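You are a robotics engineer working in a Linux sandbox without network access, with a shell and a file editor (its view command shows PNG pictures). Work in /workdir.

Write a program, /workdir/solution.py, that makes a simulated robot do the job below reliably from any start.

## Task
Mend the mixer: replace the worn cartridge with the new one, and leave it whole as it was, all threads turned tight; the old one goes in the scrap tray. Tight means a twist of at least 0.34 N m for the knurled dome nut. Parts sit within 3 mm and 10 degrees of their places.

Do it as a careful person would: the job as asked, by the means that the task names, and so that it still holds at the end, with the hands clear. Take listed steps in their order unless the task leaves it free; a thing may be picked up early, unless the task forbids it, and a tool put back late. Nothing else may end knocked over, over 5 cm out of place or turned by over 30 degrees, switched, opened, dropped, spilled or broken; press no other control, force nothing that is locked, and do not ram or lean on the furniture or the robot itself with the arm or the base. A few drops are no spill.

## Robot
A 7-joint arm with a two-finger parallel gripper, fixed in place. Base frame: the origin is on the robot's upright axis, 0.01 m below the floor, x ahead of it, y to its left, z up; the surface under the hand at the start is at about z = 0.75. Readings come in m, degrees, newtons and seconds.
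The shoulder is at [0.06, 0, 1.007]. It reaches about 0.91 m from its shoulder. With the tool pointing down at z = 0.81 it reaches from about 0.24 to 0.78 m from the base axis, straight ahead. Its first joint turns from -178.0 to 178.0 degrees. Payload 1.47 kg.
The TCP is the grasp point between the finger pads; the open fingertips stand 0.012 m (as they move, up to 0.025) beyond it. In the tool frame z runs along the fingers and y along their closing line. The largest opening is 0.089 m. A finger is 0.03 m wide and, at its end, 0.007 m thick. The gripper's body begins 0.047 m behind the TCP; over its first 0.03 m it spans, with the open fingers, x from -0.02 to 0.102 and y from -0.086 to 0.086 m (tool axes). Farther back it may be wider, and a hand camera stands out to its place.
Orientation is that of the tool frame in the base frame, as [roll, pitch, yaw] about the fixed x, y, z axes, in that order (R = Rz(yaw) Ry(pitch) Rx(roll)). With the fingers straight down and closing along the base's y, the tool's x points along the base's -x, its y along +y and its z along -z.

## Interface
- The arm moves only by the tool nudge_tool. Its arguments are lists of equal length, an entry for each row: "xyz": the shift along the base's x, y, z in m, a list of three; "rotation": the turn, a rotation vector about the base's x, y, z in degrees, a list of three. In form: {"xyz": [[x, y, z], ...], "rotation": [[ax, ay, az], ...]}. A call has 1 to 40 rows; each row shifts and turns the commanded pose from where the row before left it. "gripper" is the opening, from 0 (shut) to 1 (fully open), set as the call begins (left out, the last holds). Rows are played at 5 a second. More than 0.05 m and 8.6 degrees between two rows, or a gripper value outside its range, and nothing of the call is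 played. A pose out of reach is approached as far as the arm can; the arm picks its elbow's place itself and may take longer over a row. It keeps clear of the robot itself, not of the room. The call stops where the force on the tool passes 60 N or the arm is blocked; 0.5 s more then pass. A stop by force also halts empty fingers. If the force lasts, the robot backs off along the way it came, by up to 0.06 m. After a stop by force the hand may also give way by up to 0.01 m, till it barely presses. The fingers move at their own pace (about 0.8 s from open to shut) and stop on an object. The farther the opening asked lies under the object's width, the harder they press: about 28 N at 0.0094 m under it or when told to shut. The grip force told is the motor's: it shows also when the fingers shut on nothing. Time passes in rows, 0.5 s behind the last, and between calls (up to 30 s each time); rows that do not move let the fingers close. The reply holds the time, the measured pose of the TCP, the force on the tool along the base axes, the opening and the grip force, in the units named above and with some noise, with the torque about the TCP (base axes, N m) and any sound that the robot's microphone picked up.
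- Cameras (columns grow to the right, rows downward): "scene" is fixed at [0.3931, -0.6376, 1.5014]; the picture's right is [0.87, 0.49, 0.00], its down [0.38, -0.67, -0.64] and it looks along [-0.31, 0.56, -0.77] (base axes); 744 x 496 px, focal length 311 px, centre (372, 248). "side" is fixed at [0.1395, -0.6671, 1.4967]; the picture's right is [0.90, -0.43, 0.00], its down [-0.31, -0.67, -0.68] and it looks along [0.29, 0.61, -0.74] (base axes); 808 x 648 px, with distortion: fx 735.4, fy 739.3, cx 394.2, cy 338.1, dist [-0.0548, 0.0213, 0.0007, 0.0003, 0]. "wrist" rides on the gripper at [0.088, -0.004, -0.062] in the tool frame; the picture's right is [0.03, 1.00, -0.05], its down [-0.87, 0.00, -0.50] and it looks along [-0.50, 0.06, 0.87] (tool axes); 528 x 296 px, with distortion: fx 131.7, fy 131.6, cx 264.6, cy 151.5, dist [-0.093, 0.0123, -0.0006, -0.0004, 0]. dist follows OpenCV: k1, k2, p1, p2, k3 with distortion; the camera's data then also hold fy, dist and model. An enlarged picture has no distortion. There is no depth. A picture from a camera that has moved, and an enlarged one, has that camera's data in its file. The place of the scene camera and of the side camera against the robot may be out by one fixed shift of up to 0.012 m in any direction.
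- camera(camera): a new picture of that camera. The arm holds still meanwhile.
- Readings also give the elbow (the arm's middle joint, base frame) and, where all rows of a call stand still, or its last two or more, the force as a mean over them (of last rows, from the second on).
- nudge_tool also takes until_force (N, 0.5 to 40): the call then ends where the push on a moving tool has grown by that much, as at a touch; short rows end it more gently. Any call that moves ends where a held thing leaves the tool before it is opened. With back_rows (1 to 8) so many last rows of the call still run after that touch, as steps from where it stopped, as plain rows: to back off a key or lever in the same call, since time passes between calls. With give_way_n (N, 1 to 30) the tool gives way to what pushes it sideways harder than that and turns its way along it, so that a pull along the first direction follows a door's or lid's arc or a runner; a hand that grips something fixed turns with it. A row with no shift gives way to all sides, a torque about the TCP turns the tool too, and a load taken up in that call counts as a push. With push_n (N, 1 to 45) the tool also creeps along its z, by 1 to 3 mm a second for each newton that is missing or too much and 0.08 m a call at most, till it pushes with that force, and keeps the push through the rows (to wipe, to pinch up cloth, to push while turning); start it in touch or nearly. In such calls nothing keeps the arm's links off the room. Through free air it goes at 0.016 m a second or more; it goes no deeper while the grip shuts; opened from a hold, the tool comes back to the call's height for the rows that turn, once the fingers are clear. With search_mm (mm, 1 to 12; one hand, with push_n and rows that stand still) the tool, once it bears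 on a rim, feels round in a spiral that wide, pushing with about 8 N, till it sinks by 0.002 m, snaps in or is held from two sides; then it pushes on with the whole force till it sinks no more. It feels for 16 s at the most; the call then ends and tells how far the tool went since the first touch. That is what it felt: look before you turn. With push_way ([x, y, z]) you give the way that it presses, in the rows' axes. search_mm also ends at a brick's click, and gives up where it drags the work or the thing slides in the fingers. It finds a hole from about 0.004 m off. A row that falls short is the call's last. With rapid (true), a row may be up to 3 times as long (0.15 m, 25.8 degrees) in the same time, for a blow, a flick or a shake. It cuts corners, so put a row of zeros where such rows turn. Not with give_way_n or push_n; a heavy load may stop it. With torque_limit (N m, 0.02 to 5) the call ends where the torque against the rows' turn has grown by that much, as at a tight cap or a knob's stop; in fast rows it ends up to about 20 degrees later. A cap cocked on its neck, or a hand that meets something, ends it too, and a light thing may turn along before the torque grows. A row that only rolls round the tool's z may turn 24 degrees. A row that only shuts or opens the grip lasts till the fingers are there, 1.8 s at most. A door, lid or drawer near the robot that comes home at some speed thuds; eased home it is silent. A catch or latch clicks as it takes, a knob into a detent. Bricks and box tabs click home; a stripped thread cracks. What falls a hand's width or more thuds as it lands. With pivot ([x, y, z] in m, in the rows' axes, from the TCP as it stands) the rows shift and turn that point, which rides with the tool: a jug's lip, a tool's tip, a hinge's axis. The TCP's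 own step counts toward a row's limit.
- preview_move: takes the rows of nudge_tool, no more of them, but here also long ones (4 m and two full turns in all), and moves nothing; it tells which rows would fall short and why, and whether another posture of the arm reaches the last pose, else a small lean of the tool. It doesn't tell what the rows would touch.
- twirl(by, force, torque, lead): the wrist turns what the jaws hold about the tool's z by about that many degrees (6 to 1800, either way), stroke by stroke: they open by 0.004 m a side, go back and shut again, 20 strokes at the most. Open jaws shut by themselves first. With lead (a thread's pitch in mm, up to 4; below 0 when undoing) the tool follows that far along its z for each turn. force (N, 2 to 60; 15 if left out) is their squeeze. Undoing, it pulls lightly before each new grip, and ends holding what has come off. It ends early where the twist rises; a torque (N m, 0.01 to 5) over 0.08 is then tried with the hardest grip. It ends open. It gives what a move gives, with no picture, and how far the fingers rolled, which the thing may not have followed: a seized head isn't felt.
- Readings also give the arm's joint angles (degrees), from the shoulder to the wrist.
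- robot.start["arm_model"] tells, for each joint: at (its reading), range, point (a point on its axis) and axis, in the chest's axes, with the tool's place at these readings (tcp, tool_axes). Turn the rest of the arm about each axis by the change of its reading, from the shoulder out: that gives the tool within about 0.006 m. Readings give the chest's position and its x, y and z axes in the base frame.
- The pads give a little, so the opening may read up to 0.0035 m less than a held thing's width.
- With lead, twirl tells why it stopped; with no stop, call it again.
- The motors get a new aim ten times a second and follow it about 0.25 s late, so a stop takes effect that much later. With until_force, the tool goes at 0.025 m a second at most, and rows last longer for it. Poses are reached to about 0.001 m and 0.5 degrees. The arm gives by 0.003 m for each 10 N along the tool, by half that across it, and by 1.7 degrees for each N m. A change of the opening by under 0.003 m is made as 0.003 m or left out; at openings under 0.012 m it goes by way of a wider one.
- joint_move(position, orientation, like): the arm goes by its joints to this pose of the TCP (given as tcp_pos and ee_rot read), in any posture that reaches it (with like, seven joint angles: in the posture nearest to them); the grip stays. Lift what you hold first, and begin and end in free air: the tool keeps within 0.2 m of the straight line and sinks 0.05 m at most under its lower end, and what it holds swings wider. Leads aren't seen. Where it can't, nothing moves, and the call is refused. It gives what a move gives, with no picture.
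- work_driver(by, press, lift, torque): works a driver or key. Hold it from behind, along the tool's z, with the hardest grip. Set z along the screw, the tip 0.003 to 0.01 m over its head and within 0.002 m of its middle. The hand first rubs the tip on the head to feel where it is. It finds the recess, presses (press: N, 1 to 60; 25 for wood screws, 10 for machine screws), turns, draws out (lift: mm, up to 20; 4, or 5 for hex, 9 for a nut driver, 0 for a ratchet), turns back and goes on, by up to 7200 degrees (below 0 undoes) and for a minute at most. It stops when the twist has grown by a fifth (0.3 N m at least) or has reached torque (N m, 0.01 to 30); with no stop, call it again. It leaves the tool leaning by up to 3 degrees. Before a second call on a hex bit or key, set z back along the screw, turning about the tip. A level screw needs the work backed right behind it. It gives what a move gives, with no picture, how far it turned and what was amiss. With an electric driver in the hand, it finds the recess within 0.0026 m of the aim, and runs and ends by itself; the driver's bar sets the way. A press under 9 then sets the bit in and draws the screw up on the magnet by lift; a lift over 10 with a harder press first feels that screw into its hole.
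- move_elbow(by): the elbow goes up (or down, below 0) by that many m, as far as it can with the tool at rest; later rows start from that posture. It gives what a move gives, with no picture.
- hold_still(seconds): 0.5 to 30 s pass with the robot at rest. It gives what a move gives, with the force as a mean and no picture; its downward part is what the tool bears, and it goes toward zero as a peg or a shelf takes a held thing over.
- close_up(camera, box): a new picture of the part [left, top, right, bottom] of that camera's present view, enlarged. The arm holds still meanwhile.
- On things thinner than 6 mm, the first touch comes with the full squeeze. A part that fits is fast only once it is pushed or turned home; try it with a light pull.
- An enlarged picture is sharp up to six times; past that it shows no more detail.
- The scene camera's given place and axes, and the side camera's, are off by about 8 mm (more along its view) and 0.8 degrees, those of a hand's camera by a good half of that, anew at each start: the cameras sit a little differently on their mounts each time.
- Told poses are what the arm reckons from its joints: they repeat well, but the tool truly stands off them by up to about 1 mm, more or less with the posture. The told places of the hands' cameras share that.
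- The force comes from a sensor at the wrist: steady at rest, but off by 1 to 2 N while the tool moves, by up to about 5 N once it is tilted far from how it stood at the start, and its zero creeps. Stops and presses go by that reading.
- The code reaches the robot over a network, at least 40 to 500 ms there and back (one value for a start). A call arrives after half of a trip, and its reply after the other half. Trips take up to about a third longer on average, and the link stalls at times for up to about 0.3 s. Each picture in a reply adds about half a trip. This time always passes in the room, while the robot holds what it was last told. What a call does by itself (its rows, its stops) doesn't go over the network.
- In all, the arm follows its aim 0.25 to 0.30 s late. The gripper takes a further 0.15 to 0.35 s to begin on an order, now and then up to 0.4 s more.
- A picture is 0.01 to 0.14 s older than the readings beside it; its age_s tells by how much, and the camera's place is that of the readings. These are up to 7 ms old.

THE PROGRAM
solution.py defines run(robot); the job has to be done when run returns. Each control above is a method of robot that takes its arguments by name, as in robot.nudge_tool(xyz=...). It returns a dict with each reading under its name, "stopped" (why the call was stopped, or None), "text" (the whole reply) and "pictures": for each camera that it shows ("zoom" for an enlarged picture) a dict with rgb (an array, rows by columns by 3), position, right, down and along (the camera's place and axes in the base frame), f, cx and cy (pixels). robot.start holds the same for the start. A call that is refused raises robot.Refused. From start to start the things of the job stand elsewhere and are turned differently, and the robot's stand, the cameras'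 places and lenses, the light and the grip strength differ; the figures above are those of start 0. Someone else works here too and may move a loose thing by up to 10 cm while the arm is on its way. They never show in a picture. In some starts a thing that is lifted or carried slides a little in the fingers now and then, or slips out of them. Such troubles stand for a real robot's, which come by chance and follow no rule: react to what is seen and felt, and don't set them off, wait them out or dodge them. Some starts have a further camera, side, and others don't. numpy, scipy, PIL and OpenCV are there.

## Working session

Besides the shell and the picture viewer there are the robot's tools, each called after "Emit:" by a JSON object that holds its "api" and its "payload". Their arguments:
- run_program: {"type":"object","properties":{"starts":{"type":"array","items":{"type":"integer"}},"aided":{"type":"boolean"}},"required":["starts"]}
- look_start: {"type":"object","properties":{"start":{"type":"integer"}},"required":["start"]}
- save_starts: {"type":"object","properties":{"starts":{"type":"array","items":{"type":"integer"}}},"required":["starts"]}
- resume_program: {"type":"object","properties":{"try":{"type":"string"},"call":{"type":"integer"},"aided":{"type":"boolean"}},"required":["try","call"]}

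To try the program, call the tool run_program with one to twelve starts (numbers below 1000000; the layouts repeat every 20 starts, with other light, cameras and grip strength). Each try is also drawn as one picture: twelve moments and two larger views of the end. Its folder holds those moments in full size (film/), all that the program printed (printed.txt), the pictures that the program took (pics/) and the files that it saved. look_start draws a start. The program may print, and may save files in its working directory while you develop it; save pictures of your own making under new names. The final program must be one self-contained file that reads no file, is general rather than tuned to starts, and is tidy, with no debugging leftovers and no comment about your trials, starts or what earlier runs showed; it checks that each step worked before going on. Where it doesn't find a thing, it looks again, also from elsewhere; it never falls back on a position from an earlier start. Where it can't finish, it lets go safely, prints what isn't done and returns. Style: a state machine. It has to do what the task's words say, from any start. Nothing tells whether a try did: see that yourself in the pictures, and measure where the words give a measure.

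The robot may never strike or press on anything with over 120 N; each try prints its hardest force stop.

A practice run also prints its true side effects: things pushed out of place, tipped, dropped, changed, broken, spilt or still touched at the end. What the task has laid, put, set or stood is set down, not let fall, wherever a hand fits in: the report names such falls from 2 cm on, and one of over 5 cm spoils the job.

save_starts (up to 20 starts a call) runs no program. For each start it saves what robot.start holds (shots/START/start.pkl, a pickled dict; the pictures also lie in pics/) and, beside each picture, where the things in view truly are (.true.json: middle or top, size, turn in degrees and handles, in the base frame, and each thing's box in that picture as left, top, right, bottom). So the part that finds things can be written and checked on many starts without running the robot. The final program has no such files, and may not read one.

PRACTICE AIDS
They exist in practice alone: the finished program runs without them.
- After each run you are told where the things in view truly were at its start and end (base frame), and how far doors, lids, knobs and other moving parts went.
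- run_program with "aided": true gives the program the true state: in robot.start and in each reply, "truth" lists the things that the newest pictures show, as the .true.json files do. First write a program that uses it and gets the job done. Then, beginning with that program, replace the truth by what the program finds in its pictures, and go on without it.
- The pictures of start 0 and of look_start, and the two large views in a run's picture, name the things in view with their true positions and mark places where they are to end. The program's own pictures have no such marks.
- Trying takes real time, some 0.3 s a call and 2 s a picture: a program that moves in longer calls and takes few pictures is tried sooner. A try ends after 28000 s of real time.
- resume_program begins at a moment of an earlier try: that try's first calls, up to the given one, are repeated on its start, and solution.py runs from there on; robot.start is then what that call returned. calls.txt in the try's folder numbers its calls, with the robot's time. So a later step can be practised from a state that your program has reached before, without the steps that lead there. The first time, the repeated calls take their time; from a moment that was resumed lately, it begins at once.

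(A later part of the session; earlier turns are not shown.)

```bash
cd /workdir && cat src/3_view.py src/4_shape.py
```

```text
class View:
    """A picture of the hand's camera, the place that it was taken from and the things that screen it."""

    def __init__(self, picture, fix, hand, gap, screens=()):
        self.picture, self.hand, self.gap, self.screens = picture, hand, gap, screens
        self.edge_maps = {}
        self.rgb = picture["rgb"].astype(np.float32)
        self.size = np.array(self.rgb.shape[1::-1])
        self.f = picture["f"]
        self.mount(fix)

    def mount(self, fix):
        """Corrects the told place by a shift and a turn in the camera's own axes."""
        told = np.column_stack([self.picture[key] for key in ("right", "down", "along")])
        self.eye = Pose(np.array(self.picture["position"]), told) @ Pose(fix[:3], twist(np.degrees(fix[3:])))

    def shifted(self, by):
        view = copy.copy(self)
        view.eye = self.eye.shifted(by)
        return view

    def project(self, points):
        q = self.eye.own(points)
        q = q[..., :2] / np.maximum(q[..., 2:], 1e-3)
        if self.picture.get("dist") is not None:
            r2 = np.minimum((q ** 2).sum(-1, keepdims=True), 4.0)
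            q = q * (1 + r2 * (self.picture["dist"][0] + r2 * self.picture["dist"][1]))
        return self.f * q + [self.picture["cx"], self.picture["cy"]]

    def shows(self, points):
        """Which points lie in the picture and are not behind the hand or a screen."""
        pixels = self.project(points)
        inside = ((pixels > 2) & (pixels < self.size - 3)).all(-1)
        rays = self.eye.p + unit(points - self.eye.p)[..., None, :] * np.linspace(0.06, 0.15, 24)[:, None]
        x, y, z = np.moveaxis(self.hand.own(rays), -1, 0)
        out, back = np.abs(y) - self.gap / 2, tip_length(self.gap) + 0.001 - z
        hand = (np.abs(x) < 0.017) & ((back > 0) & (out > -0.001) & (out < 0.01 + 0.4 * back) | (z < -0.025))
        nearer = np.linspace(0.06, 0.15, 24) < np.linalg.norm(points - self.eye.p, axis=-1, keepdims=True)
        for shape, pose in self.screens:
            inside &= ~shape.hides(pose.own(self.eye.p), pose.own(points))
        return inside & ~(hand & nearer).any(-1)

    def edges(self, blur):
        """For each pixel a complex number: how much of an edge it is, at twice the angle of its normal."""
        if not self.edge_maps:
            smooth = cv2.GaussianBlur(np.log(self.rgb + 25.0), (0, 0), 0.8)
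            slope = cv2.Sobel(smooth, -1, 1, 0) + 1j * cv2.Sobel(smooth, -1, 0, 1)
            slope = 3 * slope - 2 * slope.mean(-1, keepdims=True)
            energy = (np.abs(slope) ** 2).sum(-1)
            floor = 5 * np.median(energy) + 1e-4
            self.edge_maps[0] = (slope ** 2).sum(-1) / (ndimage.maximum_filter(energy, 5) + floor)
        if blur not in self.edge_maps:
            self.edge_maps[blur] = ndimage.gaussian_filter(self.edge_maps[0], blur)
        return self.edge_maps[blur]

    def colours(self, places, cell):
        """The colour seen at each place of a grid."""
        smooth = cv2.GaussianBlur(self.rgb, (0, 0), 0.4 * cell * self.f / abs(self.eye.p[2] - places[0, 0, 2]))
        return cv2.remap(smooth, self.project(places).astype(np.float32), None, cv2.INTER_LINEAR,
                         borderValue=(np.nan,) * 3)


class Camera:
    """The hand's camera. lean is how far the hand has to pitch for it to see a little beyond straight down."""

    def __init__(self, robot, arm):
        self.robot, self.arm = robot, arm
        self.fix = np.zeros(6)
        self.whole = self.wide()
        rays = np.array([arm.hand.R @ turn("y", angle) @ UP for angle in range(-10, 10)])
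        self.lean = float(np.sum(~self.whole.shows(self.whole.eye.p + rays)))

    def wide(self):
        return View(self.robot.camera(camera="wrist")["pictures"]["wrist"], self.fix, self.arm.hand, self.arm.gap)

    def close(self, point, radius, screens=()):
        around = point + radius * np.vstack([np.eye(3), -np.eye(3)])
        pixels = self.whole.project(self.whole.hand.place(self.arm.hand.own(around)))
        low = np.clip(pixels.min(0), 0, self.whole.size - 30)
        high = np.clip(pixels.max(0), low + 30, self.whole.size)
        reply = self.robot.close_up(camera="wrist", box=[int(v) for v in (*low, *high)])
        return View(reply["pictures"]["zoom"], self.fix, self.arm.hand, self.arm.gap, screens)


def redness(colours):
    return np.log((colours[..., 0] + 12.0) / (colours[..., 1] + 12.0))


def blueness(colours):
    return np.log((colours[..., 2] + 12.0) / (colours[..., :2].mean(-1) + 12.0))


def find_dots(view, middle, half, cell):
    """The red and the blue dot of the lever's cap as seen on the level plane through a point, or None."""
    places = middle + square(half, cell)
    colours = view.colours(places, cell)
    tints, spots = (redness(colours), blueness(colours)), []
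    for tint in tints:
        ring = [ndimage.shift(tint, DOT_SPACING * 0.55 / cell * towards(a)[:2], order=1, cval=np.nan)
                for a in range(0, 360, 45)]
        spots.append(np.nan_to_num(cv2.GaussianBlur(tint - np.max(ring, 0), (0, 0), 0.0006 / cell)))
    peaks = [map(tuple, np.argwhere((spot == ndimage.maximum_filter(spot, round(0.006 / cell))) & (spot > 0.22)))
             for spot in spots]
    pairs = [(red, blue) for red, blue in itertools.product(*peaks)
             if 0.7 < apart(places[red], places[blue]) / DOT_SPACING < 1.45]
    if not pairs:
        return None
    dots = []
    for peak, tint in zip(max(pairs, key=lambda pair: min(spots[0][pair[0]], spots[1][pair[1]])), tints):
        near = apart(places, places[peak]) < 0.5 * DOT_SPACING
        weight = np.clip((tint[near] - tint[peak]) / (tint[peak] - np.nanpercentile(tint[near], 30)) + 0.7, 0, 0.4)
        dots.append(np.average(places[near], 0, np.nan_to_num(weight)))
    return np.array(dots)


def triangulate(views, pixels, guess):
    """The camera's fix and the dots' places that make all their sightings agree, and the misfit left."""
    def misfit(x):
        errors, dots = [x[:3] / 0.005, x[3:6] / 0.008], x[6:].reshape(2, 3)
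        for view, seen in zip(views, pixels):
            view.mount(x[:6])
            errors.append((view.project(dots) - seen).ravel() / view.f * np.linalg.norm(view.eye.p - dots[0]) / 0.0002)
        return np.concatenate(errors)

    result = optimize.least_squares(misfit, np.r_[np.zeros(6), guess.ravel()], x_scale=0.001)
    return result.x[:6], result.x[6:].reshape(2, 3), 0.0002 * np.abs(result.fun[6:]).max()


def along(a, b, spacing):
    count = max(1, round(np.linalg.norm(b - a) / spacing))
    return a + (b - a) * ((np.arange(count) + 0.5) / count)[:, None]


class Turned:
    """A solid of revolution, from its section as (radius, height) corners in mm, anticlockwise."""

    def __init__(self, section, lift=0.0):
        self.section = np.array(section, float) + [0.0, lift]
        halves = [np.int32(np.round(4 * (self.section * [side, 1] + [40, 5]))) for side in (1, -1)]
        self.mask = cv2.erode(cv2.fillPoly(np.zeros((700, 320), np.uint8), halves, 1), np.ones((5, 5)))

    def contains(self, q):
        cells = 4 * np.stack([q[..., 2] + 5, np.hypot(q[..., 0], q[..., 1]) + 40])
        return ndimage.map_coordinates(self.mask, cells, order=0) > 0

    def edges(self):
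        """Bits of edge: a point, its direction and the normals of the two faces that meet there."""
        corners = np.insert(self.section, 1, 0.0, axis=1)
        ends = np.roll(corners, -1, axis=0)
        normals = unit(np.cross([0.0, 1.0, 0.0], ends - corners))
        for i, (corner, end) in enumerate(zip(corners, ends)):
            for angle in np.linspace(0, 360, round(2.5 * corner[0]), endpoint=False):
                yield np.array([corner, [0, 1, 0], normals[i - 1], normals[i]]) @ turn("z", angle)
            facets = [normals[i] @ turn("z", side) for side in (-5, 5)]
            for point, angle in itertools.product(along(corner, end, 2.5), range(0, 360, 10)):
                yield np.array([point, unit(end - corner), *facets]) @ turn("z", angle)


class Block:
    """A convex solid round some boxes, each given by its x, y and z values in mm."""

    def __init__(self, *boxes, lift=0.0, spacing=2.5):
        self.hull = ConvexHull([corner + lift * UP for box in boxes for corner in itertools.product(*box)])
        self.faces = np.unique(self.hull.equations.round(6), axis=0)
        self.spacing = spacing

    def contains(self, q):
        return (q @ self.faces[:, :3].T + self.faces[:, 3] < -0.5).all(-1)

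    def edges(self):
        hull = self.hull
        for i, others in enumerate(hull.neighbors):
            for j in others[others > i]:
                normals = hull.equations[[i, j], :3]
                if normals[0] @ normals[1] < 0.9999:
                    a, b = hull.points[np.intersect1d(hull.simplices[i], hull.simplices[j])]
                    for point in along(a, b, self.spacing):
                        yield np.array([point, unit(b - a), *normals])


def body_solids():
    return [Block(((-90.7, 44.7), (-85.5, 85.5), (0, 16.5)), spacing=6),
            Block(((-28.5, 28.5), (-77.7, 77.7), (16.5, 26.7)), spacing=6),
            Turned([(0, 26.7), (27, 26.7), (27, 84.3), (20.3, 84.3), (20.3, 92), (18.2, 92), (18.2, 67), (0, 67)])]


def cartridge_solids(lift=0.0):
    return [Turned([(0, 0), (17.5, 0), (17.5, 36.3), (12, 36.3), (12, 45), (0, 45)], lift),
            Block(((-4.5, 4.5), (-4.5, 4.5), (45, 67.2)), lift=lift, spacing=1.5)]


def nut_solids(lift=0.0):
    return [Turned([(21.5, 0), (26, 0), (26, 21), (25.2, 25.5), (23.4, 29), (21.5, 30.8), (18, 32), (12.5, 32),
                    (12.5, 22), (21.5, 22)], lift)]


def lever_solids(lift=0.0):
    return [Turned([(0, 0), (21, 0), (21, 21), (16, 28.3), (0, 28.3)], lift),
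            Block(([-14], (-12, 12), (18.1, 23.6)), ([-82], (-10, 10), (28.3, 33.8)),
                  ([-85], (-4.8, 4.8), (28.7, 34.2)), lift=lift)]


class Shape:
    """A thing made of solids. Its z runs up its axis, its x away from the spout, handle or rib."""

    def __init__(self, solids, scale):
        self.solids, self.mm = solids, 0.001 * scale
        bits = np.array([bit for solid in solids for bit in solid.edges()])
        self.points, self.directions, self.normals = bits[:, 0] * self.mm, bits[:, 1], bits[:, 2:]
        self.sharp = self.normals.prod(1).sum(1) < 0.87
        self.middle = (self.points.min(0) + self.points.max(0)) / 2
        self.radius = np.linalg.norm(self.points - self.middle, axis=1).max()

    def hides(self, eye, points):
        steps = np.geomspace(1.0, 160.0, 30)[:, None]
        rays = points[..., None, :] / self.mm + unit(eye - points)[..., None, :] * steps
        return np.any([solid.contains(rays) for solid in self.solids], (0, -1))

    def outline(self, eye):
        """Which bits of edge can be seen from a point in the thing's own axes."""
        sides = (self.normals * (eye - self.points)[:, None]).sum(-1) > 0
        shown = np.flatnonzero(sides.any(1) & (self.sharp | ~sides.all(1)))
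        return shown[~self.hides(eye, self.points[shown])]

    def resting(self, place, R):
        """Its pose with these axes, its middle over a place and its lowest point at that height."""
        return Pose(place - at_height(R @ self.middle, (self.points @ R[2]).min()), R)

    def agreement(self, view, pose, bits, blur, shifts=np.zeros(3)):
        """How well the picture's edges run along these bits of edge, for each shift.

        The bits are grouped by the way that they face, and a group with no support pulls the whole down.
        """
        points = pose.place(self.points[bits])
        pixels = view.project(points) @ [1, 1j]
        normals = 1j * (view.project(points + 0.001 * self.directions[bits] @ pose.R.T) @ [1, 1j] - pixels)
        outward = pixels - view.project(pose.place(self.middle)) @ [1, 1j]
        sides = np.angle(normals * np.sign((normals * outward.conj()).real))
        groups = np.abs(normals)[:, None] * np.cos(sides[:, None] - np.arange(8) * np.pi / 4).clip(0) ** 4
        cells = np.moveaxis(view.project(points + shifts[..., None, :])[..., ::-1], -1, 0)
        found = (ndimage.map_coordinates(view.edges(blur), cells, order=1) * np.exp(-2j * sides)).real
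        sizes = groups.sum(0) + 1.0
        support = (found @ groups / sizes).clip(0) + 0.05
        return np.exp(np.log(support) @ np.sqrt(sizes) / np.sqrt(sizes).sum()) - 0.05

    def scan(self, view, guesses, shifts, cell):
        """Each guess with the shift that makes it match best; the best first."""
        found, shifts = [], shifts.reshape(-1, 3)
        for guess in guesses:
            bits = self.outline(guess.own(view.eye.p))
            blur = math.ceil(0.35 * cell * view.f / np.linalg.norm(view.eye.p - guesses[0].p))
            match = self.agreement(view, guess, bits[np.linspace(0, len(bits) - 1, 140, dtype=int)], blur, shifts)
            found.append(Pose(guess.p + shifts[match.argmax()], guess.R, match.max()))
        return sorted(found, key=lambda pose: -pose.match)

    def refine(self, views, pose, freedom):
        """The nearby pose that matches best; each row of freedom is one step's shift (mm) and turn (degrees)."""
        def moved(x):
            R = twist(x @ freedom[:, 3:]) @ pose.R
            return Pose(pose.place(self.middle) + 0.001 * x @ freedom[:, :3] - R @ self.middle, R)

        def matches(trial):
            return [self.agreement(view, trial, bits, blur) for view, bits in zip(views, outlines)]

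        for blur in (3, 1, 0):
            outlines = [self.outline(pose.own(view.eye.p)) for view in views]
            outlines = [bits[view.shows(pose.place(self.points[bits]))] for view, bits in zip(views, outlines)]
            simplex = np.eye(len(freedom) + 1, len(freedom), -1) * 0.3 * (1 + blur)
            pose = moved(optimize.minimize(lambda x: -np.mean(matches(moved(x))), simplex[0], method="Nelder-Mead",
                                           options={"initial_simplex": simplex, "xatol": 0.03, "fatol": 1.0}).x)
        return Pose(pose.p, pose.R, min(matches(pose)))

    def reconcile(self, views, pose):
        """The nearby pose that matches several views best, each of which may be off by a millimetre or two."""
        pose = self.refine(views, pose, FREE)
        seen = np.array([self.refine([view], pose, FREE[:2]).place(self.middle) for view in views])
        sights = unit(seen - [view.eye.p for view in views])
        across = np.eye(3) - sights[:, None] * sights[:, :, None]
        middle = np.linalg.solve(across.sum(0), np.einsum("vij,vj->i", across, seen))
        misses = np.einsum("vij,vj->vi", across, middle - seen).clip(-0.002, 0.002)
        return self.refine([view.shifted(miss) for view, miss in zip(views, misses)],
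                           pose.shifted(middle - pose.place(self.middle)), FREE)
```

```bash
cd /workdir && cat src/5_table.py src/7_repair.py
```

```text
class Table:
    """A plan of the table from wide views: where it is bare, where tall things stand, where a colour shows."""

    CELL = 0.003

    def __init__(self, views, mixer):
        middle, away = mixer.p, unit(mixer.R[:, 0] + towards(azimuth(mixer.p)))
        self.views, self.z = views, middle[2]
        self.places = middle + square(0.66, self.CELL)
        self.reach = apart(self.places, SHOULDER)
        near = (apart(self.places, middle) < 0.3) & (self.reach > apart(middle, SHOULDER) - 0.1)
        covered = np.ones_like(near)
        for plan in self._plans(0.0):
            plan = np.log(plan + 90.0)
            plan -= np.nanmedian(plan[near], 0)
            hue = plan - plan.mean(-1, keepdims=True)
            slope = np.linalg.norm(np.gradient(plan + 2 * hue, axis=(0, 1)), axis=(0, -1))
            patches, _ = ndimage.label(self._depth((np.linalg.norm(hue, axis=-1) < 0.1) & (slope < 0.085)) > 0.015)
            wide = (patches > 0) & (np.bincount(patches.ravel(), near.ravel())[patches] * self.CELL ** 2 > 0.008)
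            covered &= self._depth(~wide) > 0.018
        self.room = self._depth(~self._bulk(covered, 0.01))
        beyond = ((self.places - middle) @ away > 0) & (self.reach > 0.5) & (apart(self.places, middle) > 0.08)
        tall = self._depth(~(self._bulk(covered, 0.08) & beyond)) < 0.03
        behind = sum(0.01 * ndimage.shift(tall, away[:2] * far / self.CELL, order=0)
                     for far in np.arange(0.03, 0.17, 0.01))
        tops = self.places + 2.0 * behind[..., None] * UP
        self.obstacles = tops[::3, ::3][(tall & (behind > 0))[::3, ::3]]

    def _plans(self, height):
        places = self.places + height * UP
        return [np.where(view.shows(places)[..., None], view.colours(places, self.CELL), np.nan) for view in self.views]

    def _depth(self, mask):
        return ndimage.distance_transform_edt(mask) * self.CELL

    def _bulk(self, mask, radius):
        """The parts of a mask that a disc of this radius fits into."""
        return self._depth(self._depth(mask) < radius) <= radius

    def patches(self, tint, size, height):
        """The three places within reach where two views agree best on a patch of this tint and size."""
        shown = [np.nan_to_num(tint(plan)).clip(0) for plan in self._plans(height)]
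        inner, outer = (ndimage.gaussian_filter(shown, np.array([0, k, k]) * size / self.CELL) for k in (0.3, 0.8))
        clear = np.sort(inner - outer, 0)[-2] * (self.reach > 0.27) * (self.reach < 0.78)
        peaks = clear == ndimage.maximum_filter(clear, 50)
        return list(self.places[peaks][np.argsort(-clear[peaks])[:3]])


class Repair:
    """The state machine: each state is one step of the job, and checks that it worked."""

    def __init__(self, robot):
        self.robot = robot
        self.arm = Arm(robot)
        self.camera = Camera(robot, self.arm)
        self.dots = self.bench = self.heading = None
        # state: (its step, the state that follows it, the state that follows a setback)
        self.states = {
            "find the mixer": (self.find_mixer, "measure the mixer", "find the mixer"),
            "measure the mixer": (self.measure_mixer, "survey the table", "find the mixer"),
            "survey the table": (self.survey_table, "pull the lever off", "find the mixer"),
            "pull the lever off": (self.pull_lever, "lay the lever aside", "check the lever is off"),
            "lay the lever aside": (self.lay_aside, "check the lever is off", "check the lever is off"),
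            "check the lever is off": (self.check_lever, "unscrew the nut", "pull the lever off"),
            "unscrew the nut": (self.unscrew_nut, "lay the nut aside", "check the nut is off"),
            "lay the nut aside": (self.lay_aside, "check the nut is off", "check the nut is off"),
            "check the nut is off": (self.check_nut, "pull the worn cartridge", "unscrew the nut"),
            "pull the worn cartridge": (self.pull_worn, "scrap the worn cartridge", "pull the worn cartridge"),
            "scrap the worn cartridge": (self.scrap_worn, "put the new cartridge in", "pull the worn cartridge"),
            "put the new cartridge in": (self.insert_new, "start the nut", "put the new cartridge in"),
            "start the nut": (self.start_nut, "screw the nut down", "check the nut is down"),
            "screw the nut down": (self.screw_nut, "check the nut is down", "check the nut is down"),
            "check the nut is down": (self.check_down, "tighten the nut", "take the nut off again"),
            "take the nut off again": (self.free_nut, "start the nut", "screw the nut down"),
            "tighten the nut": (self.tighten_nut, "straighten the mixer", "screw the nut down"),
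            "straighten the mixer": (self.straighten, "put the lever on", "tighten the nut"),
            "put the lever on": (self.fit_lever, "inspect the mixer", "put the lever on"),
            "inspect the mixer": (self.inspect, "done", "inspect the mixer"),
        }

    def run(self, state="find the mixer"):
        setbacks = Counter()
        while state != "done" and setbacks[state] < 8:
            step, then, otherwise = self.states[state]
            try:
                step()
                state = then
            except (Setback, self.robot.Refused) as setback:
                print(f"Could not {state}: {setback}.")
                setbacks[state] += 1
                self.recover()
                state = otherwise
        while state != "done":
            print(f"Not done: {state}.")
            state = self.states[state][1]

    def recover(self):
        for _ in range(3):
            try:
                if self.bench:
                    self.bench.let_go()
                else:
                    self.arm.back_off(0.03)
                return
            except (Setback, self.robot.Refused) as setback:
                print(f"Could not free the hand: {setback}.")

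    def find_mixer(self):
        """Looks over the table for the red and the blue dot on the lever's cap."""
        start = azimuth(self.arm.hand.p)
        self.arm.swing(Pose(polar(start, 0.4, 1.12), fingers_down(start)))
        self.arm.grip(FULL_GAP)
        places = [polar(angle, radius, TABLE_HEIGHT + CAP_TOP)
                  for radius, count in ((0.39, 7), (0.56, 9), (0.64, 10)) for angle in np.linspace(-55, 75, count)]
        for place in sorted(places, key=lambda place: apart(place, polar(start / 2 + 10, 0.47, 0))):
            self.arm.move(Pose(at_height(place, 1.07), fingers_down(azimuth(place), self.camera.lean)))
            self.dots = find_dots(self.camera.close(place, 0.11), place, 0.14, 0.0008)
            if self.dots is not None:
                return
        raise Setback("the dots on its cap are nowhere to be seen")

    def measure_mixer(self):
        """Sights the dots from all round and touches the cap, which also tells how the camera truly sits."""
        views, pixels, missed = [], [], 0
        for angle, *offset in LOOKOUTS:
            cap = self.dots.mean(0)
            heading = azimuth(cap) + angle
            self.arm.move(Pose(cap + turn("z", heading) @ offset, fingers_down(heading)))
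            view = self.camera.close(cap, 0.03)
            seen = find_dots(view, cap, 0.03, 0.00025)
            if seen is None:
                missed += 1
                require(views and missed < 3, "the dots went out of sight")
                continue
            views.append(view)
            pixels.append(view.project(seen))
            self.dots, misfit = seen, 0.0
            if len(views) > 1:
                self.camera.fix, self.dots, misfit = triangulate(views, pixels, seen)
            require(misfit < 0.0008 and abs(self.dots[0, 2] - TABLE_HEIGHT - CAP_TOP) < 0.05, "the sightings disagree")
        self.arm.grip(0.0)
        cap = self.dots.mean(0) + tip_length(0) * UP
        require(self.arm.feel(Pose(cap - 0.022 * UP, self.arm.spot.R)), "its cap is not where it was seen")
        rise = (self.arm.hand.p[2] - cap[2]) * UP
        self.camera.fix[:3] += rise @ views[-1].eye.R
        self.dots += rise
        self.arm.back_off(0.04)
        self.arm.grip(FULL_GAP)
        seen = find_dots(self.camera.close(self.dots.mean(0), 0.03), self.dots.mean(0), 0.03, 0.00025)
        require(seen is not None and apart(seen, self.dots).max() < 0.003, "it has moved")

    def survey_table(self):
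        red, blue = self.dots
        scale = apart(red, blue) / DOT_SPACING
        R = turn("z", bearing(red - blue) - 90)
        mixer = Pose((red + blue) / 2 - R @ [0.002, 0.0, CAP_TOP] * scale, R)
        views = []
        self.arm.move(Pose(at_height(self.arm.spot.p, 1.05), self.arm.spot.R))
        for heading in azimuth(mixer.p) + np.array([-35, -8, 20, 48]):
            radius = np.clip(apart(mixer.p, SHOULDER) - 0.1, 0.39, 0.48) + 0.002 * self.camera.lean
            self.arm.move(Pose(polar(heading, radius, 1.07), fingers_down(heading, 28 + self.camera.lean)))
            views.append(self.camera.wide())
        self.bench = bench = Bench(self.arm, self.camera, mixer, scale, Table(views, mixer))
        self.heading = mixer.heading
        bench.find(bench.new)
        bench.spares = bench.new.pose.p

    def reach_round(self, part):
        bench = self.bench
        bench.find_mixer()
        bench.approach(bench.mixer, bench.home(part) @ part.grasp(0), part.width)

    def pull_off(self, part, height):
        bench = self.bench
        if part in bench.fitted:
            self.reach_round(part)
            self.arm.clasp(part.width)
            bench.detach(part)
            require(bench.pull(part, height), "it sits too tight")
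        else:
            bench.pick_up(part)

    def pull_lever(self):
        self.pull_off(self.bench.lever, 0.02)

    def pull_worn(self):
        self.pull_off(self.bench.worn, 0.026)

    def lay_aside(self):
        self.bench.park()

    def locate(self, part):
        """Looks for a part, and gives its distance from its seat."""
        bench = self.bench
        bench.find(part)
        off = part.pose.p - bench.home(part).p
        if np.linalg.norm(off) > 0.0065:
            return math.inf
        bench.attach(part)
        return off[2]

    def check_off(self, part):
        require(self.locate(part) == math.inf and not self.bench.on_mixer(part), "it is still on the mixer")

    def check_lever(self):
        self.check_off(self.bench.lever)

    def check_nut(self):
        self.check_off(self.bench.nut)

    def check_down(self):
        require(self.locate(self.bench.nut) < 0.002, "it is not on its seat")

    def grip_nut(self, wrist, tips=KNURL_GRIP):
        """Opens the fingers, turns the wrist to an angle and grips the nut with the fingertips at a height."""
        arm, bench, width = self.arm, self.bench, self.bench.nut.width
        arm.grip(width + 0.012)
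        arm.roll(wrist - arm.wrist)
        place = bench.mixer.pose.p + (tips * bench.scale + tip_length(width)) * UP
        arm.move(Pose(place, fingers_down(arm.spot.heading)), 0.005)
        arm.tare()
        arm.clasp(width)

    def stroke(self, angle, push, rate, limit):
        """Turns the gripped nut while bearing down on it; False where the twist rose to the limit."""
        self.arm.press(push)
        pieces = math.ceil(abs(angle) / rate / 8)
        free = all(self.arm.roll(angle / pieces, rate, THREAD_PITCH * angle / pieces / 360, 0, torque_limit=limit)
                   and abs(self.arm.load[5]) < limit + 0.04 for _ in range(pieces))
        self.arm.press(0.0)
        return free

    def loosen(self, tips, push):
        """Turns the nut a little while holding the mixer down by it, and tries whether it then runs freely."""
        self.grip_nut(-WRIST_RANGE, tips)
        self.stroke(16, push, 2.0, 1.0)
        self.grip_nut(-WRIST_RANGE)
        return self.stroke(24, 8.0, 3.0, 0.12)

    def unscrew_nut(self):
        bench, nut = self.bench, self.bench.nut
        if nut not in bench.fitted:
            bench.pick_up(nut)
            return
        self.reach_round(nut)
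        require(any(self.loosen(*hold) for hold in [(KNURL_GRIP, 12.0)] + HOLDS[:2]), "it sits too tight")
        for _ in range(9):
            self.grip_nut(-WRIST_RANGE)
            require(self.stroke(2 * WRIST_RANGE, 1.0, 15.0, 0.2), "it is still tight")
            bench.detach(nut, THREAD_LENGTH)
            if bench.pull(nut, 0.008):
                return
            bench.attach(nut)
        raise Setback("it does not come off")

    def free_nut(self):
        bench = self.bench
        if bench.nut in bench.fitted:
            self.unscrew_nut()
            bench.park()

    def scrap_worn(self):
        bench = self.bench
        R = turn("z", -self.arm.spot.heading) @ self.arm.spot.R
        bench.find_tray()
        bench.lay([bench.tray + 0.004 * UP], [0.0], R)
        bench.find(bench.worn)
        bench.find_tray()
        require(apart(bench.worn.middle, bench.tray) < 0.035, "it is not in the tray")

    def insert_new(self):
        bench = self.bench
        bench.fetch(bench.new)
        bench.fit(bench.new, 0.017)
        self.arm.grip(0.035)
        bench.push_home(STEM_TOP, [25.0, HARDEST_PUSH])
        bench.attach(bench.new)

    def start_nut(self):
        bench = self.bench
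        bench.fetch(bench.nut)
        bench.fit(bench.nut, THREAD_LENGTH + 0.002)
        bench.attach(bench.nut)
        self.stroke(min(-WRIST_RANGE - self.arm.wrist, -5), 6.0, 7.0, 0.12)

    def screw_nut(self):
        if not self.arm.holding:
            self.reach_round(self.bench.nut)
        for _ in range(7):
            self.grip_nut(WRIST_RANGE)
            if not self.stroke(-2 * WRIST_RANGE, 8.0, 7.3, 0.12):
                self.arm.grip(self.bench.nut.width + 0.02)
                return
        raise Setback("it does not run down its thread")

    def wrench(self, tips, push):
        """Turns the nut on in small steps while holding the mixer down by it; gives the twist that was twice felt."""
        arm, twists = self.arm, [0.0] * 3
        self.reach_round(self.bench.nut)
        lowest = arm.spot.p[2] + 0.002
        self.grip_nut(12, tips)
        arm.press(push)
        for _ in range(12):
            arm.roll(-2.0, settle=0)
            if arm.hand.p[2] < lowest:
                break
            twists = sorted(twists + [arm.load[5]])
            if twists[-2] > 1.5 * TIGHT or twists[-3] > 1.27 * TIGHT:
                break
            if arm.load[2] < push - 2:
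                arm.lean(push)
        arm.press(0.0)
        arm.grip(self.bench.nut.width + 0.02)
        return twists[-2]

    def tighten_nut(self):
        for tips, push in HOLDS:
            reached = self.wrench(tips, push)
            if reached > 1.2 * TIGHT:
                print(f"The nut is tightened to {reached:.2f} N m.")
                return
            require(reached > 0.12, "it has not reached its seat")
        raise Setback("the twist stays too low")

    def straighten(self):
        """Turns the mixer back by its tight nut, if it has turned along."""
        for beyond in (0, 10):
            self.bench.find_mixer()
            off = wrap(self.heading - self.bench.mixer.pose.heading)
            if abs(off) < 15:
                return
            self.reach_round(self.bench.nut)
            self.grip_nut(-off / 2)
            self.stroke(off + beyond, -4.0, 2.0, TIGHT)
            self.arm.grip(self.bench.nut.width + 0.02)
            self.tighten_nut()

    def fit_lever(self):
        arm, bench = self.arm, self.bench
        bench.fetch(bench.lever)
        bench.fit(bench.lever, 0.007)
        arm.press(12.0)
        arm.press(0.0)
        arm.grip(bench.lever.width + 0.022)
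        if not arm.snapped:
            bench.push_home(CAP_TOP, [HARDEST_PUSH])
        arm.back_off(0.03)
        require(arm.snapped, "it is not fast on the stem")
        bench.attach(bench.lever)

    def inspect(self):
        self.arm.grip(FULL_GAP)
        self.bench.find_mixer()
        self.arm.move(self.arm.spot.shifted(0.1 * UP))
        print("The mixer is mended, and the worn cartridge lies in the scrap tray.")


def run(robot):
    Repair(robot).run()
```

```bash
cd /workdir && cat src/6_bench.py
```

```text
@dataclass(eq=False)
class Thing:
    name: str
    shape: Shape
    pose: Pose = None

    @property
    def middle(self):
        return self.pose.place(self.shape.middle)


@dataclass(eq=False)
class Part(Thing):
    """A part of the mixer; heights are along its axis, from its foot."""
    seat: float = 0.0     # height of its foot over the table when it is home
    tips: float = 0.0     # how far down the fingertips come when it stands
    width: float = 0.0    # its width there
    waist: float = 0.0    # where it is gripped when it has fallen over
    girth: float = 0.0    # its width there
    turns: tuple = ()     # headings of the hand, from its own, in which it can be gripped
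    rests: tuple = ()     # axes with which it can lie

    def grasp(self, angle):
        """The hand's pose, in the part's own axes, when it grips it from above."""
        return Pose((self.tips + tip_length(self.width)) * UP, fingers_down(angle))


def spun(step, *tilts, span=360):
    return tuple(turn("z", heading) @ tilt for tilt in tilts for heading in range(0, span, step))


class Bench:
    """Knows where the things on the table are, looks for them and carries them about."""

    def __init__(self, arm, camera, mixer, scale, table):
        self.arm, self.camera, self.scale, self.table = arm, camera, scale, table
        upright = np.eye(3)
        self.lever = Part("lever", Shape(lever_solids(), scale), None,
                          *np.array([LEVER_SEAT, 2, 42, 0, 42]) * scale / 1000, (0, 20, -20, 180, 160, 200),
                          spun(8, upright, turn("xy", 90, -7), turn("xy", -90, -7), turn("xy", 180, 3)))
        self.nut = Part("nut", Shape(nut_solids(), scale), None,
                        *np.array([NUT_SEAT, 2.5, 52, 12, 52]) * scale / 1000, tuple(range(0, 360, 20)),
                        (upright, turn("x", 180)) + spun(12, turn("y", 90)))
        self.worn, self.new = (Part(name, Shape(cartridge_solids(), scale), None,
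                                    *np.array([CARTRIDGE_SEAT, 48, 9, 20, 35]) * scale / 1000, (0, 90, 180, 270),
                                    spun(15, upright, span=90) + spun(10, turn("y", 90)))
                               for name in ("worn cartridge", "new cartridge"))
        layers = [cartridge_solids(CARTRIDGE_SEAT), nut_solids(NUT_SEAT), lever_solids(LEVER_SEAT)]
        self.stages = [Shape(sum(layers[:count], body_solids()), scale) for count in range(4)]
        self.fitted = {self.worn, self.nut, self.lever}
        self.mixer = Thing("mixer", self.stages[3], mixer)
        self.carried = self.held = self.righting = None
        self.foiled = []
        self.blue_places = table.patches(blueness, 0.035, 0.035)
        self.tray, *self.red_places = table.patches(redness, 0.11, 0.005)
        self.spares = None

    def attach(self, part):
        self.fitted.add(part)
        self.mixer.shape, part.pose = self.stages[len(self.fitted)], None

    def detach(self, part, rise=0.0):
        self.fitted.remove(part)
        self.mixer.shape, part.pose = self.stages[len(self.fitted)], self.home(part).shifted(rise * UP)

    def home(self, part):
        return self.mixer.pose.shifted(part.seat * UP)

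    def others(self, but=None):
        return [part for part in (self.lever, self.nut, self.worn, self.new)
                if part.pose and part not in (but, self.carried)]

    def obstacles(self, but=None):
        spout = self.mixer.pose.place(along(np.array([-0.115, 0, 0.085]), 0.085 * UP, 0.01) * self.scale)
        things = [thing.pose.place(thing.shape.points[::7]) for thing in self.others(but) + [self.mixer]]
        return np.vstack([self.table.obstacles, spout] + things)

    def choose(self, hands, merits, gap, part):
        """The index of the best hand pose: within reach, clear of other things and not foiled before."""
        obstacles = self.obstacles(part)
        clear = np.array([clearance(hand, gap, obstacles) if feasible(hand) else -1.0 for hand in hands])
        foiled = np.array([sum(apart(hand.p, old.p) < 0.01 and np.trace(hand.R.T @ old.R) > 2.6 for old in self.foiled)
                           for hand in hands])
        best = np.argmax(np.minimum(clear, 0.025) + 3 * np.minimum(clear, 0.008) - 0.04 * foiled + merits)
        require(clear[best] > -1.0, f"the {part.name} is out of reach")
        return best

    def hover(self, place, R=None, lowest=0.055):
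        """Rises, then goes over a place at a height above the mixer that clears everything on the way."""
        R = fingers_down(azimuth(place), self.camera.lean) if R is None else R
        here, obstacles = self.arm.spot, self.obstacles()
        for z in self.table.z + CAP_TOP * self.scale + np.arange(lowest, 0.17, 0.02):
            start, end = Pose(at_height(here.p, z), here.R), Pose(at_height(place, z), R)
            if min(clearance(hand, self.arm.gap, obstacles) for hand in way(start, end)) > 0.012:
                break
        if z > self.arm.hand.p[2] + 0.005:
            self.arm.move(start, 0.03)
        self.arm.move(end)

    def look(self, thing, point, radius):
        """A close view for a thing, which knows what the mixer and the carried part hide."""
        if self.carried:
            self.carried.pose = self.arm.hand @ self.held
        return self.camera.close(point, radius, [(other.shape, other.pose) for other in (self.mixer, self.carried)
                                                 if other not in (thing, None)])

    def search(self, hints, span):
        """Places to look at, and from how high: the hints, then the table round them, the nearest first."""
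        for hint in hints:
            yield at_height(hint, self.table.z), 0.055
        places = at_height(hints[0], self.table.z) + square(span, 0.11).reshape(-1, 3)
        high = self.table.obstacles[self.table.obstacles[:, 2] > self.table.z + 0.12]
        for place in places[np.argsort(apart(places, hints[0]))]:
            if (0.27 < apart(place, SHOULDER) < 0.76 and abs(azimuth(place)) < 85
                    and not (apart(high, place) < 0.01).any()):
                yield place, 0.145

    def find_mixer(self, angle=0.0):
        """Finds where the mixer now stands, and ends over it with the hand turned by an angle from its heading."""
        def doubt(pose):
            return abs(wrap(pose.heading - mixer.pose.heading)) / 1500 - pose.match

        mixer, shape = self.mixer, self.mixer.shape
        for place, height in self.search([mixer.pose.p], 0.11):
            pose = Pose(place, mixer.pose.R)
            for lowest in (height, 0.055, 0.055):
                self.hover(pose.p, fingers_down(pose.heading + angle), lowest)
                view = self.look(mixer, pose.p + 0.07 * UP, 0.095)
                found = shape.scan(view, [Pose(pose.p, R) for R in spun(5, pose.R)], square(0.06, 0.003), 0.003)
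                found = [shape.refine([view], guess, LEVEL) for guess in [pose] + sorted(found, key=doubt)[:2]]
                last, pose = pose, min(found, key=doubt)
                if pose.match < GOOD_MATCH:
                    break
                if apart(pose.p, last.p) < 0.012 and lowest < 0.1:
                    mixer.pose = pose
                    return
        raise Setback("the mixer is nowhere to be seen")

    def find_tray(self):
        """Finds the middle of the red scrap tray."""
        for place, height in self.search([self.tray] + self.red_places, 0.11):
            for lowest in (height, 0.055, 0.055):
                self.hover(place, None, lowest)
                places = place + 0.015 * UP + square(0.18, 0.003)
                red = redness(self.camera.close(place, 0.13).colours(places, 0.003))
                red = np.nan_to_num(red - np.nanmedian(red))
                smooth = ndimage.gaussian_filter(red, 5)
                patches, _ = ndimage.label(ndimage.binary_opening(ndimage.median_filter(red, 7) > 0.6 * smooth.max(),
                                                                  iterations=3))
                patch = places[patches == patches.flat[smooth.argmax()]]
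                middle, sides, _ = cv2.minAreaRect(np.float32(1000 * patch[:, :2]))
                last, place = place, at_height(np.array(middle) / 1000, self.table.z)
                if smooth.max() < 0.25 or max(sides) > 180 or apart(place, self.mixer.middle) < 0.08:
                    break
                if apart(place, last) < 0.015 and min(sides) > 85:
                    self.tray = place
                    return
        raise Setback("the scrap tray is nowhere to be seen")

    def find(self, part):
        """Finds where and how a part lies, on the table or on top of the mixer."""
        shape = part.shape
        if part in self.fitted:
            self.detach(part)
        if self.arm.gap < 0.06:
            self.hover(self.arm.spot.p, self.arm.spot.R)
            self.arm.grip(FULL_GAP)
        for place, height in self.search([part.middle] if part.pose else self.blue_places, 0.66):
            self.hover(place, None, height)
            view = self.look(part, place + 0.02 * UP, shape.radius + 0.065)
            guesses = [shape.resting(place + 0.003 * UP, R) for R in part.rests]
            found = shape.scan(view, guesses, square(0.06, 0.003), 0.003)[:8]
            if apart(place, self.mixer.pose.p) < 0.08:
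                heights = np.arange(0, 0.03, 0.002)[:, None] * UP
                found += shape.scan(view, [self.home(part)], square(0.004, 0.002)[:, :, None] + heights, 0.002)
            found = [shape.refine([view], guess, LEVEL) for guess in found]
            found = [pose for pose in found if pose.match > GOOD_MATCH]
            while found:
                middle = best_of(found).place(shape.middle)
                near = [apart(pose.place(shape.middle), middle) < 0.02 for pose in found]
                if self.examine(part, list(itertools.compress(found, near)), middle, view):
                    return
                found = [pose for pose, tried in zip(found, near) if not tried]
        raise Setback(f"the {part.name} is nowhere to be seen")

    def examine(self, part, guesses, middle, first):
        """Looks at what may be a part from two more sides, and notes its pose if it is."""
        shape, views = part.shape, [first]
        for heading in azimuth(middle) + np.array([-70, 70]):
            self.hover(middle + 0.025 * towards(heading), fingers_down(heading))
            views.append(self.look(part, middle, shape.radius + 0.02))
        sight = np.arange(-0.008, 0.03, 0.002)[:, None] * unit(first.eye.p - middle)
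        pose = best_of(shape.reconcile(views, guess) for guess in shape.scan(views[1], guesses, sight, 0.004)[:3])
        if pose.R[2, 2] > math.cos(math.radians(4)):
            R = turn("z", pose.heading)
            pose = Pose(pose.place(shape.middle) - R @ shape.middle, R, pose.match)
        patch = pose.place(shape.middle) + square(0.012, 0.003)
        blue = np.median(np.nan_to_num([blueness(view.colours(patch, 0.003)) for view in views])) > 0.2
        if pose.match < GOOD_MATCH or blue != (part is self.new):
            return False
        if part is self.new:
            rib = along(np.array([-18.9, 0, 16]), np.array([-18.9, 0, 33]), 2)[None] * shape.mm
            trials = [Pose(pose.p, pose.R @ turn("z", angle), pose.match) for angle in part.turns]
            red = redness(np.array([[view.colours(trial.place(rib), 0.001) for view in views] for trial in trials]))
            pose = trials[np.nansum(np.exp(2 * red), (1, 2, 3)).argmax()]
        part.pose = pose
        return True

    def approach(self, thing, hand, width, slack=0.0):
        """Comes down round a thing with open fingers, looking on the way that it is still there."""
        self.hover(hand.p - 0.05 * hand.R[:, 2], hand.R)
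        self.arm.grip(width + 0.015)
        self.arm.move(hand.shifted(-0.05 * hand.R[:, 2]), 0.025)
        view = self.look(thing, thing.middle, min(thing.shape.radius + 0.015, 0.095))
        pose = thing.shape.refine([view], thing.pose, LEVEL)
        require(pose.match > 0.7 * GOOD_MATCH and apart(pose.p, thing.pose.p) < 0.004, f"the {thing.name} has moved")
        if self.arm.feel(hand, 4.0):
            require(self.arm.hand.p[2] < hand.p[2] + slack, "something is in the way of the fingers")
            self.arm.back_off(0.002)

    def pull(self, part, height):
        """Lifts the gripped part and rocks it where it sticks; pulls less hard where the mixer starts to follow."""
        arm = self.arm
        self.held = arm.hand.inverse() @ part.pose
        top, force = arm.hand.p[2] + height, 6.0
        stuck, patience = 0, 0 if part is self.nut else 90
        while arm.hand.p[2] < top or arm.load[2] < -2.5:
            if stuck > patience or arm.hand.p[2] > top + 0.012:
                arm.press(0.0)
                return False
            arm.lean(-force)
            if arm.load[2] < -4.0:
                stuck += 1
                arm.rock()
                if stuck % 8 == 0:
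                    lifted = arm.hand.p[2]
                    arm.press(0.0)
                    force = max(force - 1.2, 5.0) if arm.hand.p[2] < lifted - 0.0025 else force + 0.7
        self.carried, self.righting = part, fingers_down(0)
        return True

    def on_mixer(self, part):
        return apart(part.pose.p, self.mixer.pose.p) < 0.015 and part.pose.p[2] > self.table.z + 0.05

    def upright_grasps(self, part):
        """Ways to grip a standing part: (hand, width, axes in which to lay it with the hand facing out, merit)."""
        for angle in part.turns:
            hand = part.pose @ part.grasp(angle)
            own = 0 if part is self.nut else angle
            awkward = abs(wrap(hand.heading - azimuth(hand.p))) / 3 + abs(wrap(own))
            yield hand, part.width, fingers_down(own), -0.0001 * awkward

    def fallen_grasps(self, part):
        """Ways to grip a fallen part; those that also turn it towards upright have more merit."""
        pose, top = part.pose, bearing(part.pose.R[:, 2])
        tilt = math.degrees(math.acos(max(pose.R[2, 2], -1)))
        if part is self.lever and tilt < 135:
            handle = pose.place(np.array([-50, 0, 26.3]) * part.shape.mm) + (tip_length(0) - 0.009) * UP
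            for side in (-1, 1):
                yield Pose(handle, fingers_down(top + 90 * side)), 0.006, fingers_down(0, 0, -50 * side), 0.0
            return
        if tilt < 150:
            headings = [top]
        else:
            headings = pose.heading + np.array([-90, 90] if part is self.lever else part.turns)
        tilt = min(tilt, 90)
        for heading in headings:
            for about, pitch, more in ((0, -0.31 * tilt, tilt), (0, 0, 0), (180, 0, 0)):
                R = fingers_down(heading + about, pitch)
                hand = Pose(pose.place(part.waist * UP) + (0.01 - tip_length(part.girth)) * R[:, 2], R)
                awkward = abs(wrap(heading + about - azimuth(hand.p)))
                yield hand, part.girth, fingers_down(about, pitch + more), 0.03 * bool(more) - 0.00003 * awkward

    def rakes(self, part):
        """Where leaning fingers can be set down beyond a part, to draw it nearer over bare table."""
        points, hub = part.pose.place(part.shape.points), part.pose.place(0.015 * UP)
        if points[:, 2].min() > self.table.z + 0.008 or min(apart(hub, self.tray), apart(hub, self.spares)) < 0.07:
            return
        for heading, pitch in itertools.product(azimuth(hub) + np.array([0, -25, 25, -50, 50]), (20, 35, 50)):
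            lane, R = Pose(at_height(hub, self.table.z), turn("z", heading)), fingers_down(heading, pitch)
            ahead, aside, _ = lane.own(points).T
            tips = lane.place(np.array([ahead[np.abs(aside) < 0.025].max() + 0.02, 0.0, 0.005 + 0.015 * R[2, 0]]))
            if self.table.room.flat[apart(self.table.places, hub - 0.05 * towards(heading)).argmin()] > 0.025:
                yield Pose(tips - tip_length(0) * R[:, 2], R)

    def rake(self, part, hand):
        self.hover(hand.p, hand.R)
        self.arm.grip(0.015)
        self.arm.move(hand.shifted(0.06 * UP), 0.025)
        require(not self.arm.feel(hand), "something is in the way of the fingers")
        self.arm.feel(hand.shifted(-0.065 * towards(hand.heading)), 6.0)
        part.pose = part.pose.shifted(0.8 * (self.arm.hand.p - hand.p))
        self.arm.move(self.arm.spot.shifted(0.01 * towards(hand.heading)))

    def pick_up(self, part):
        """Picks a part up as it lies, and notes how to lay it down so that it stands better."""
        self.find(part)
        standing = part.pose.R[2, 2] > 0.85
        hands, widths, lays, merits = zip(*(self.upright_grasps if standing else self.fallen_grasps)(part))
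        rakes = tuple(self.rakes(part))
        best = self.choose(hands + rakes, merits + (-0.065,) * len(rakes), widths[0] + 0.015, part)
        self.foiled.append((hands + rakes)[best])
        if best >= len(hands):
            self.rake(part, self.foiled[-1])
            raise Setback(f"the {part.name} first had to be drawn to where it can be gripped")
        if standing and part is self.nut:
            part.pose = hands[best] @ part.grasp(0).inverse()
        self.approach(part, hands[best], widths[best], 0.011 if standing else 0.006)
        self.arm.clasp(widths[best])
        self.foiled.pop()
        require(self.pull(part, 0.025 if self.on_mixer(part) else 0.002), f"the {part.name} does not come up")
        self.righting = lays[best]

    def fetch(self, part):
        """Ends with a part upright in the hand, so turned that it can go onto the mixer."""
        for _ in range(6):
            self.pick_up(part)
            if self.held.R[2, 2] < -0.98 and feasible(self.home(part) @ self.held.inverse()):
                return
            self.park()
        raise Setback(f"the {part.name} cannot be stood up")

    def lay(self, places, merits, R):
        """Sets the carried part down at the best of some places, with axes near R as seen facing out."""
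        part, options = self.carried, []
        for (place, merit), off in itertools.product(zip(places, merits), range(-120, 121, 30)):
            pose = part.shape.resting(place, turn("z", azimuth(place) + off) @ R @ self.held.R)
            options.append((pose @ self.held.inverse(), merit - 0.0001 * abs(off)))
        hands, merits = zip(*options)
        gap = self.arm.gap + 0.022
        hand = hands[self.choose(hands, merits, gap, part)]
        self.hover(hand.p, hand.R)
        self.arm.move(hand.shifted(1.5 * part.shape.radius * UP), 0.025)
        if not self.arm.feel(hand.shifted(-0.01 * UP)):
            self.table.room[apart(self.table.places, hand.p) < 0.12] = 0.0
            raise Setback("there is no table under the hand")
        droop = self.arm.hand.p[2] - hand.p[2]
        if part is self.lever and droop > 0.012:
            hand = hand.shifted(droop * towards((hand @ self.held).heading))
            self.arm.feel(hand, 10.0)
        part.pose, self.carried = hand @ self.held, None
        self.arm.grip(gap)
        self.arm.back_off(0.05)

    def park(self):
        """Sets the carried part down on bare table, behind the line from the spares to the scrap tray."""
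        places, room = self.table.places[::5, ::5].reshape(-1, 3), self.table.room[::5, ::5].ravel()
        for middle, radius in [(part.middle, part.shape.radius) for part in self.others()] + [
                (self.mixer.middle, 0.11), (self.tray, 0.08)]:
            room = np.minimum(room, apart(places, middle) - radius)
        across, behind, _ = Pose(self.spares, turn("z", bearing(self.tray - self.spares))).own(places).T
        behind *= np.sign(azimuth(self.spares) - azimuth(self.tray))
        inside = np.min([behind, across + 0.05, apart(self.tray, self.spares) - across], 0) + 0.06
        stretch = np.maximum(np.abs(apart(places, SHOULDER) - 0.52) - 0.08, 0)
        merits = np.minimum(np.minimum(room, inside), 0.1) - 0.5 * stretch - 0.04 * apart(places, self.mixer.pose.p)
        best = np.argsort(-merits)[:60]
        self.lay(places[best], merits[best], self.righting)

    def check_hold(self):
        """Sees how far the carried part has slid down in the fingers; False if it no longer sits straight."""
        shape, pose = self.carried.shape, self.arm.hand @ self.held
        view = self.look(self.carried, pose.place(shape.middle) - 0.005 * UP, shape.radius + 0.01)
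        pose = shape.scan(view, [pose], np.arange(-0.016, 0.002, 0.0005)[:, None] * UP, 0.001)[0]
        pose = shape.refine([view], pose, FREE[[2]])
        if pose.match < 0.6 * GOOD_MATCH:
            return False
        self.held = self.arm.hand.inverse() @ pose
        return True

    def fit(self, part, within):
        """Lowers the carried part onto the mixer and feels about until it sinks to within a height of its seat."""
        self.find_mixer(self.held.inverse().heading)
        self.arm.sounds = ""
        home = self.home(part)
        tries = [np.zeros(3)] + [radius * towards(home.heading + 180 * i + 360 * (i // 2) / count)
                                 for radius, count in ((0.0017, 6), (0.0034, 10)) for i in range(count)]
        for off in tries:
            hand = home.shifted(off) @ self.held.inverse()
            self.arm.move(Pose(at_height(hand.p, self.arm.hand.p[2]), hand.R))
            self.arm.feel(hand.shifted(-0.003 * UP), 4.0)
            straight = self.check_hold()
            part.pose = self.arm.hand @ self.held
            if part.pose.p[2] < home.p[2] + within:
                self.carried = None
                return
            self.arm.back_off(0.004)
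            require(straight, f"the {part.name} has turned in the fingers")
        raise Setback(f"the {part.name} does not go on")

    def push_home(self, top, forces):
        """Presses on the mixer's axis with shut fingers, harder each time, until its top snaps or is down."""
        arm = self.arm
        arm.back_off(0.03)
        self.hover(arm.spot.p, fingers_down(self.mixer.pose.heading))
        arm.grip(0.0)
        home = Pose(at_height(arm.spot.p, self.table.z + top * self.scale + tip_length(0)), arm.spot.R)
        require(arm.feel(home.shifted(-0.008 * UP)), "there is nothing to press on")
        require(-0.003 < arm.hand.p[2] - home.p[2] < 0.019, "it does not stand at the right height")
        for force in forces:
            arm.push(force)
            arm.back_off(0.005)
            if arm.snapped or arm.feel(home.shifted(-0.008 * UP)) and arm.hand.p[2] < home.p[2] + 0.0005:
                return
        require(arm.hand.p[2] < home.p[2] + 0.001, "it does not go home")

    def let_go(self):
        """Frees the hand after a setback: what it still carries is set down, and the open fingers back off."""
        if self.carried and self.arm.holding:
            self.park()
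            return
        if self.carried:
            self.carried.pose = self.carried.shape.resting(at_height(self.arm.hand.p, self.table.z), np.eye(3))
            self.carried = None
        self.arm.grip(self.arm.gap + 0.015)
        self.arm.back_off(np.clip(self.table.z + 0.2 - self.arm.hand.p[2], 0.0, 0.05))
```

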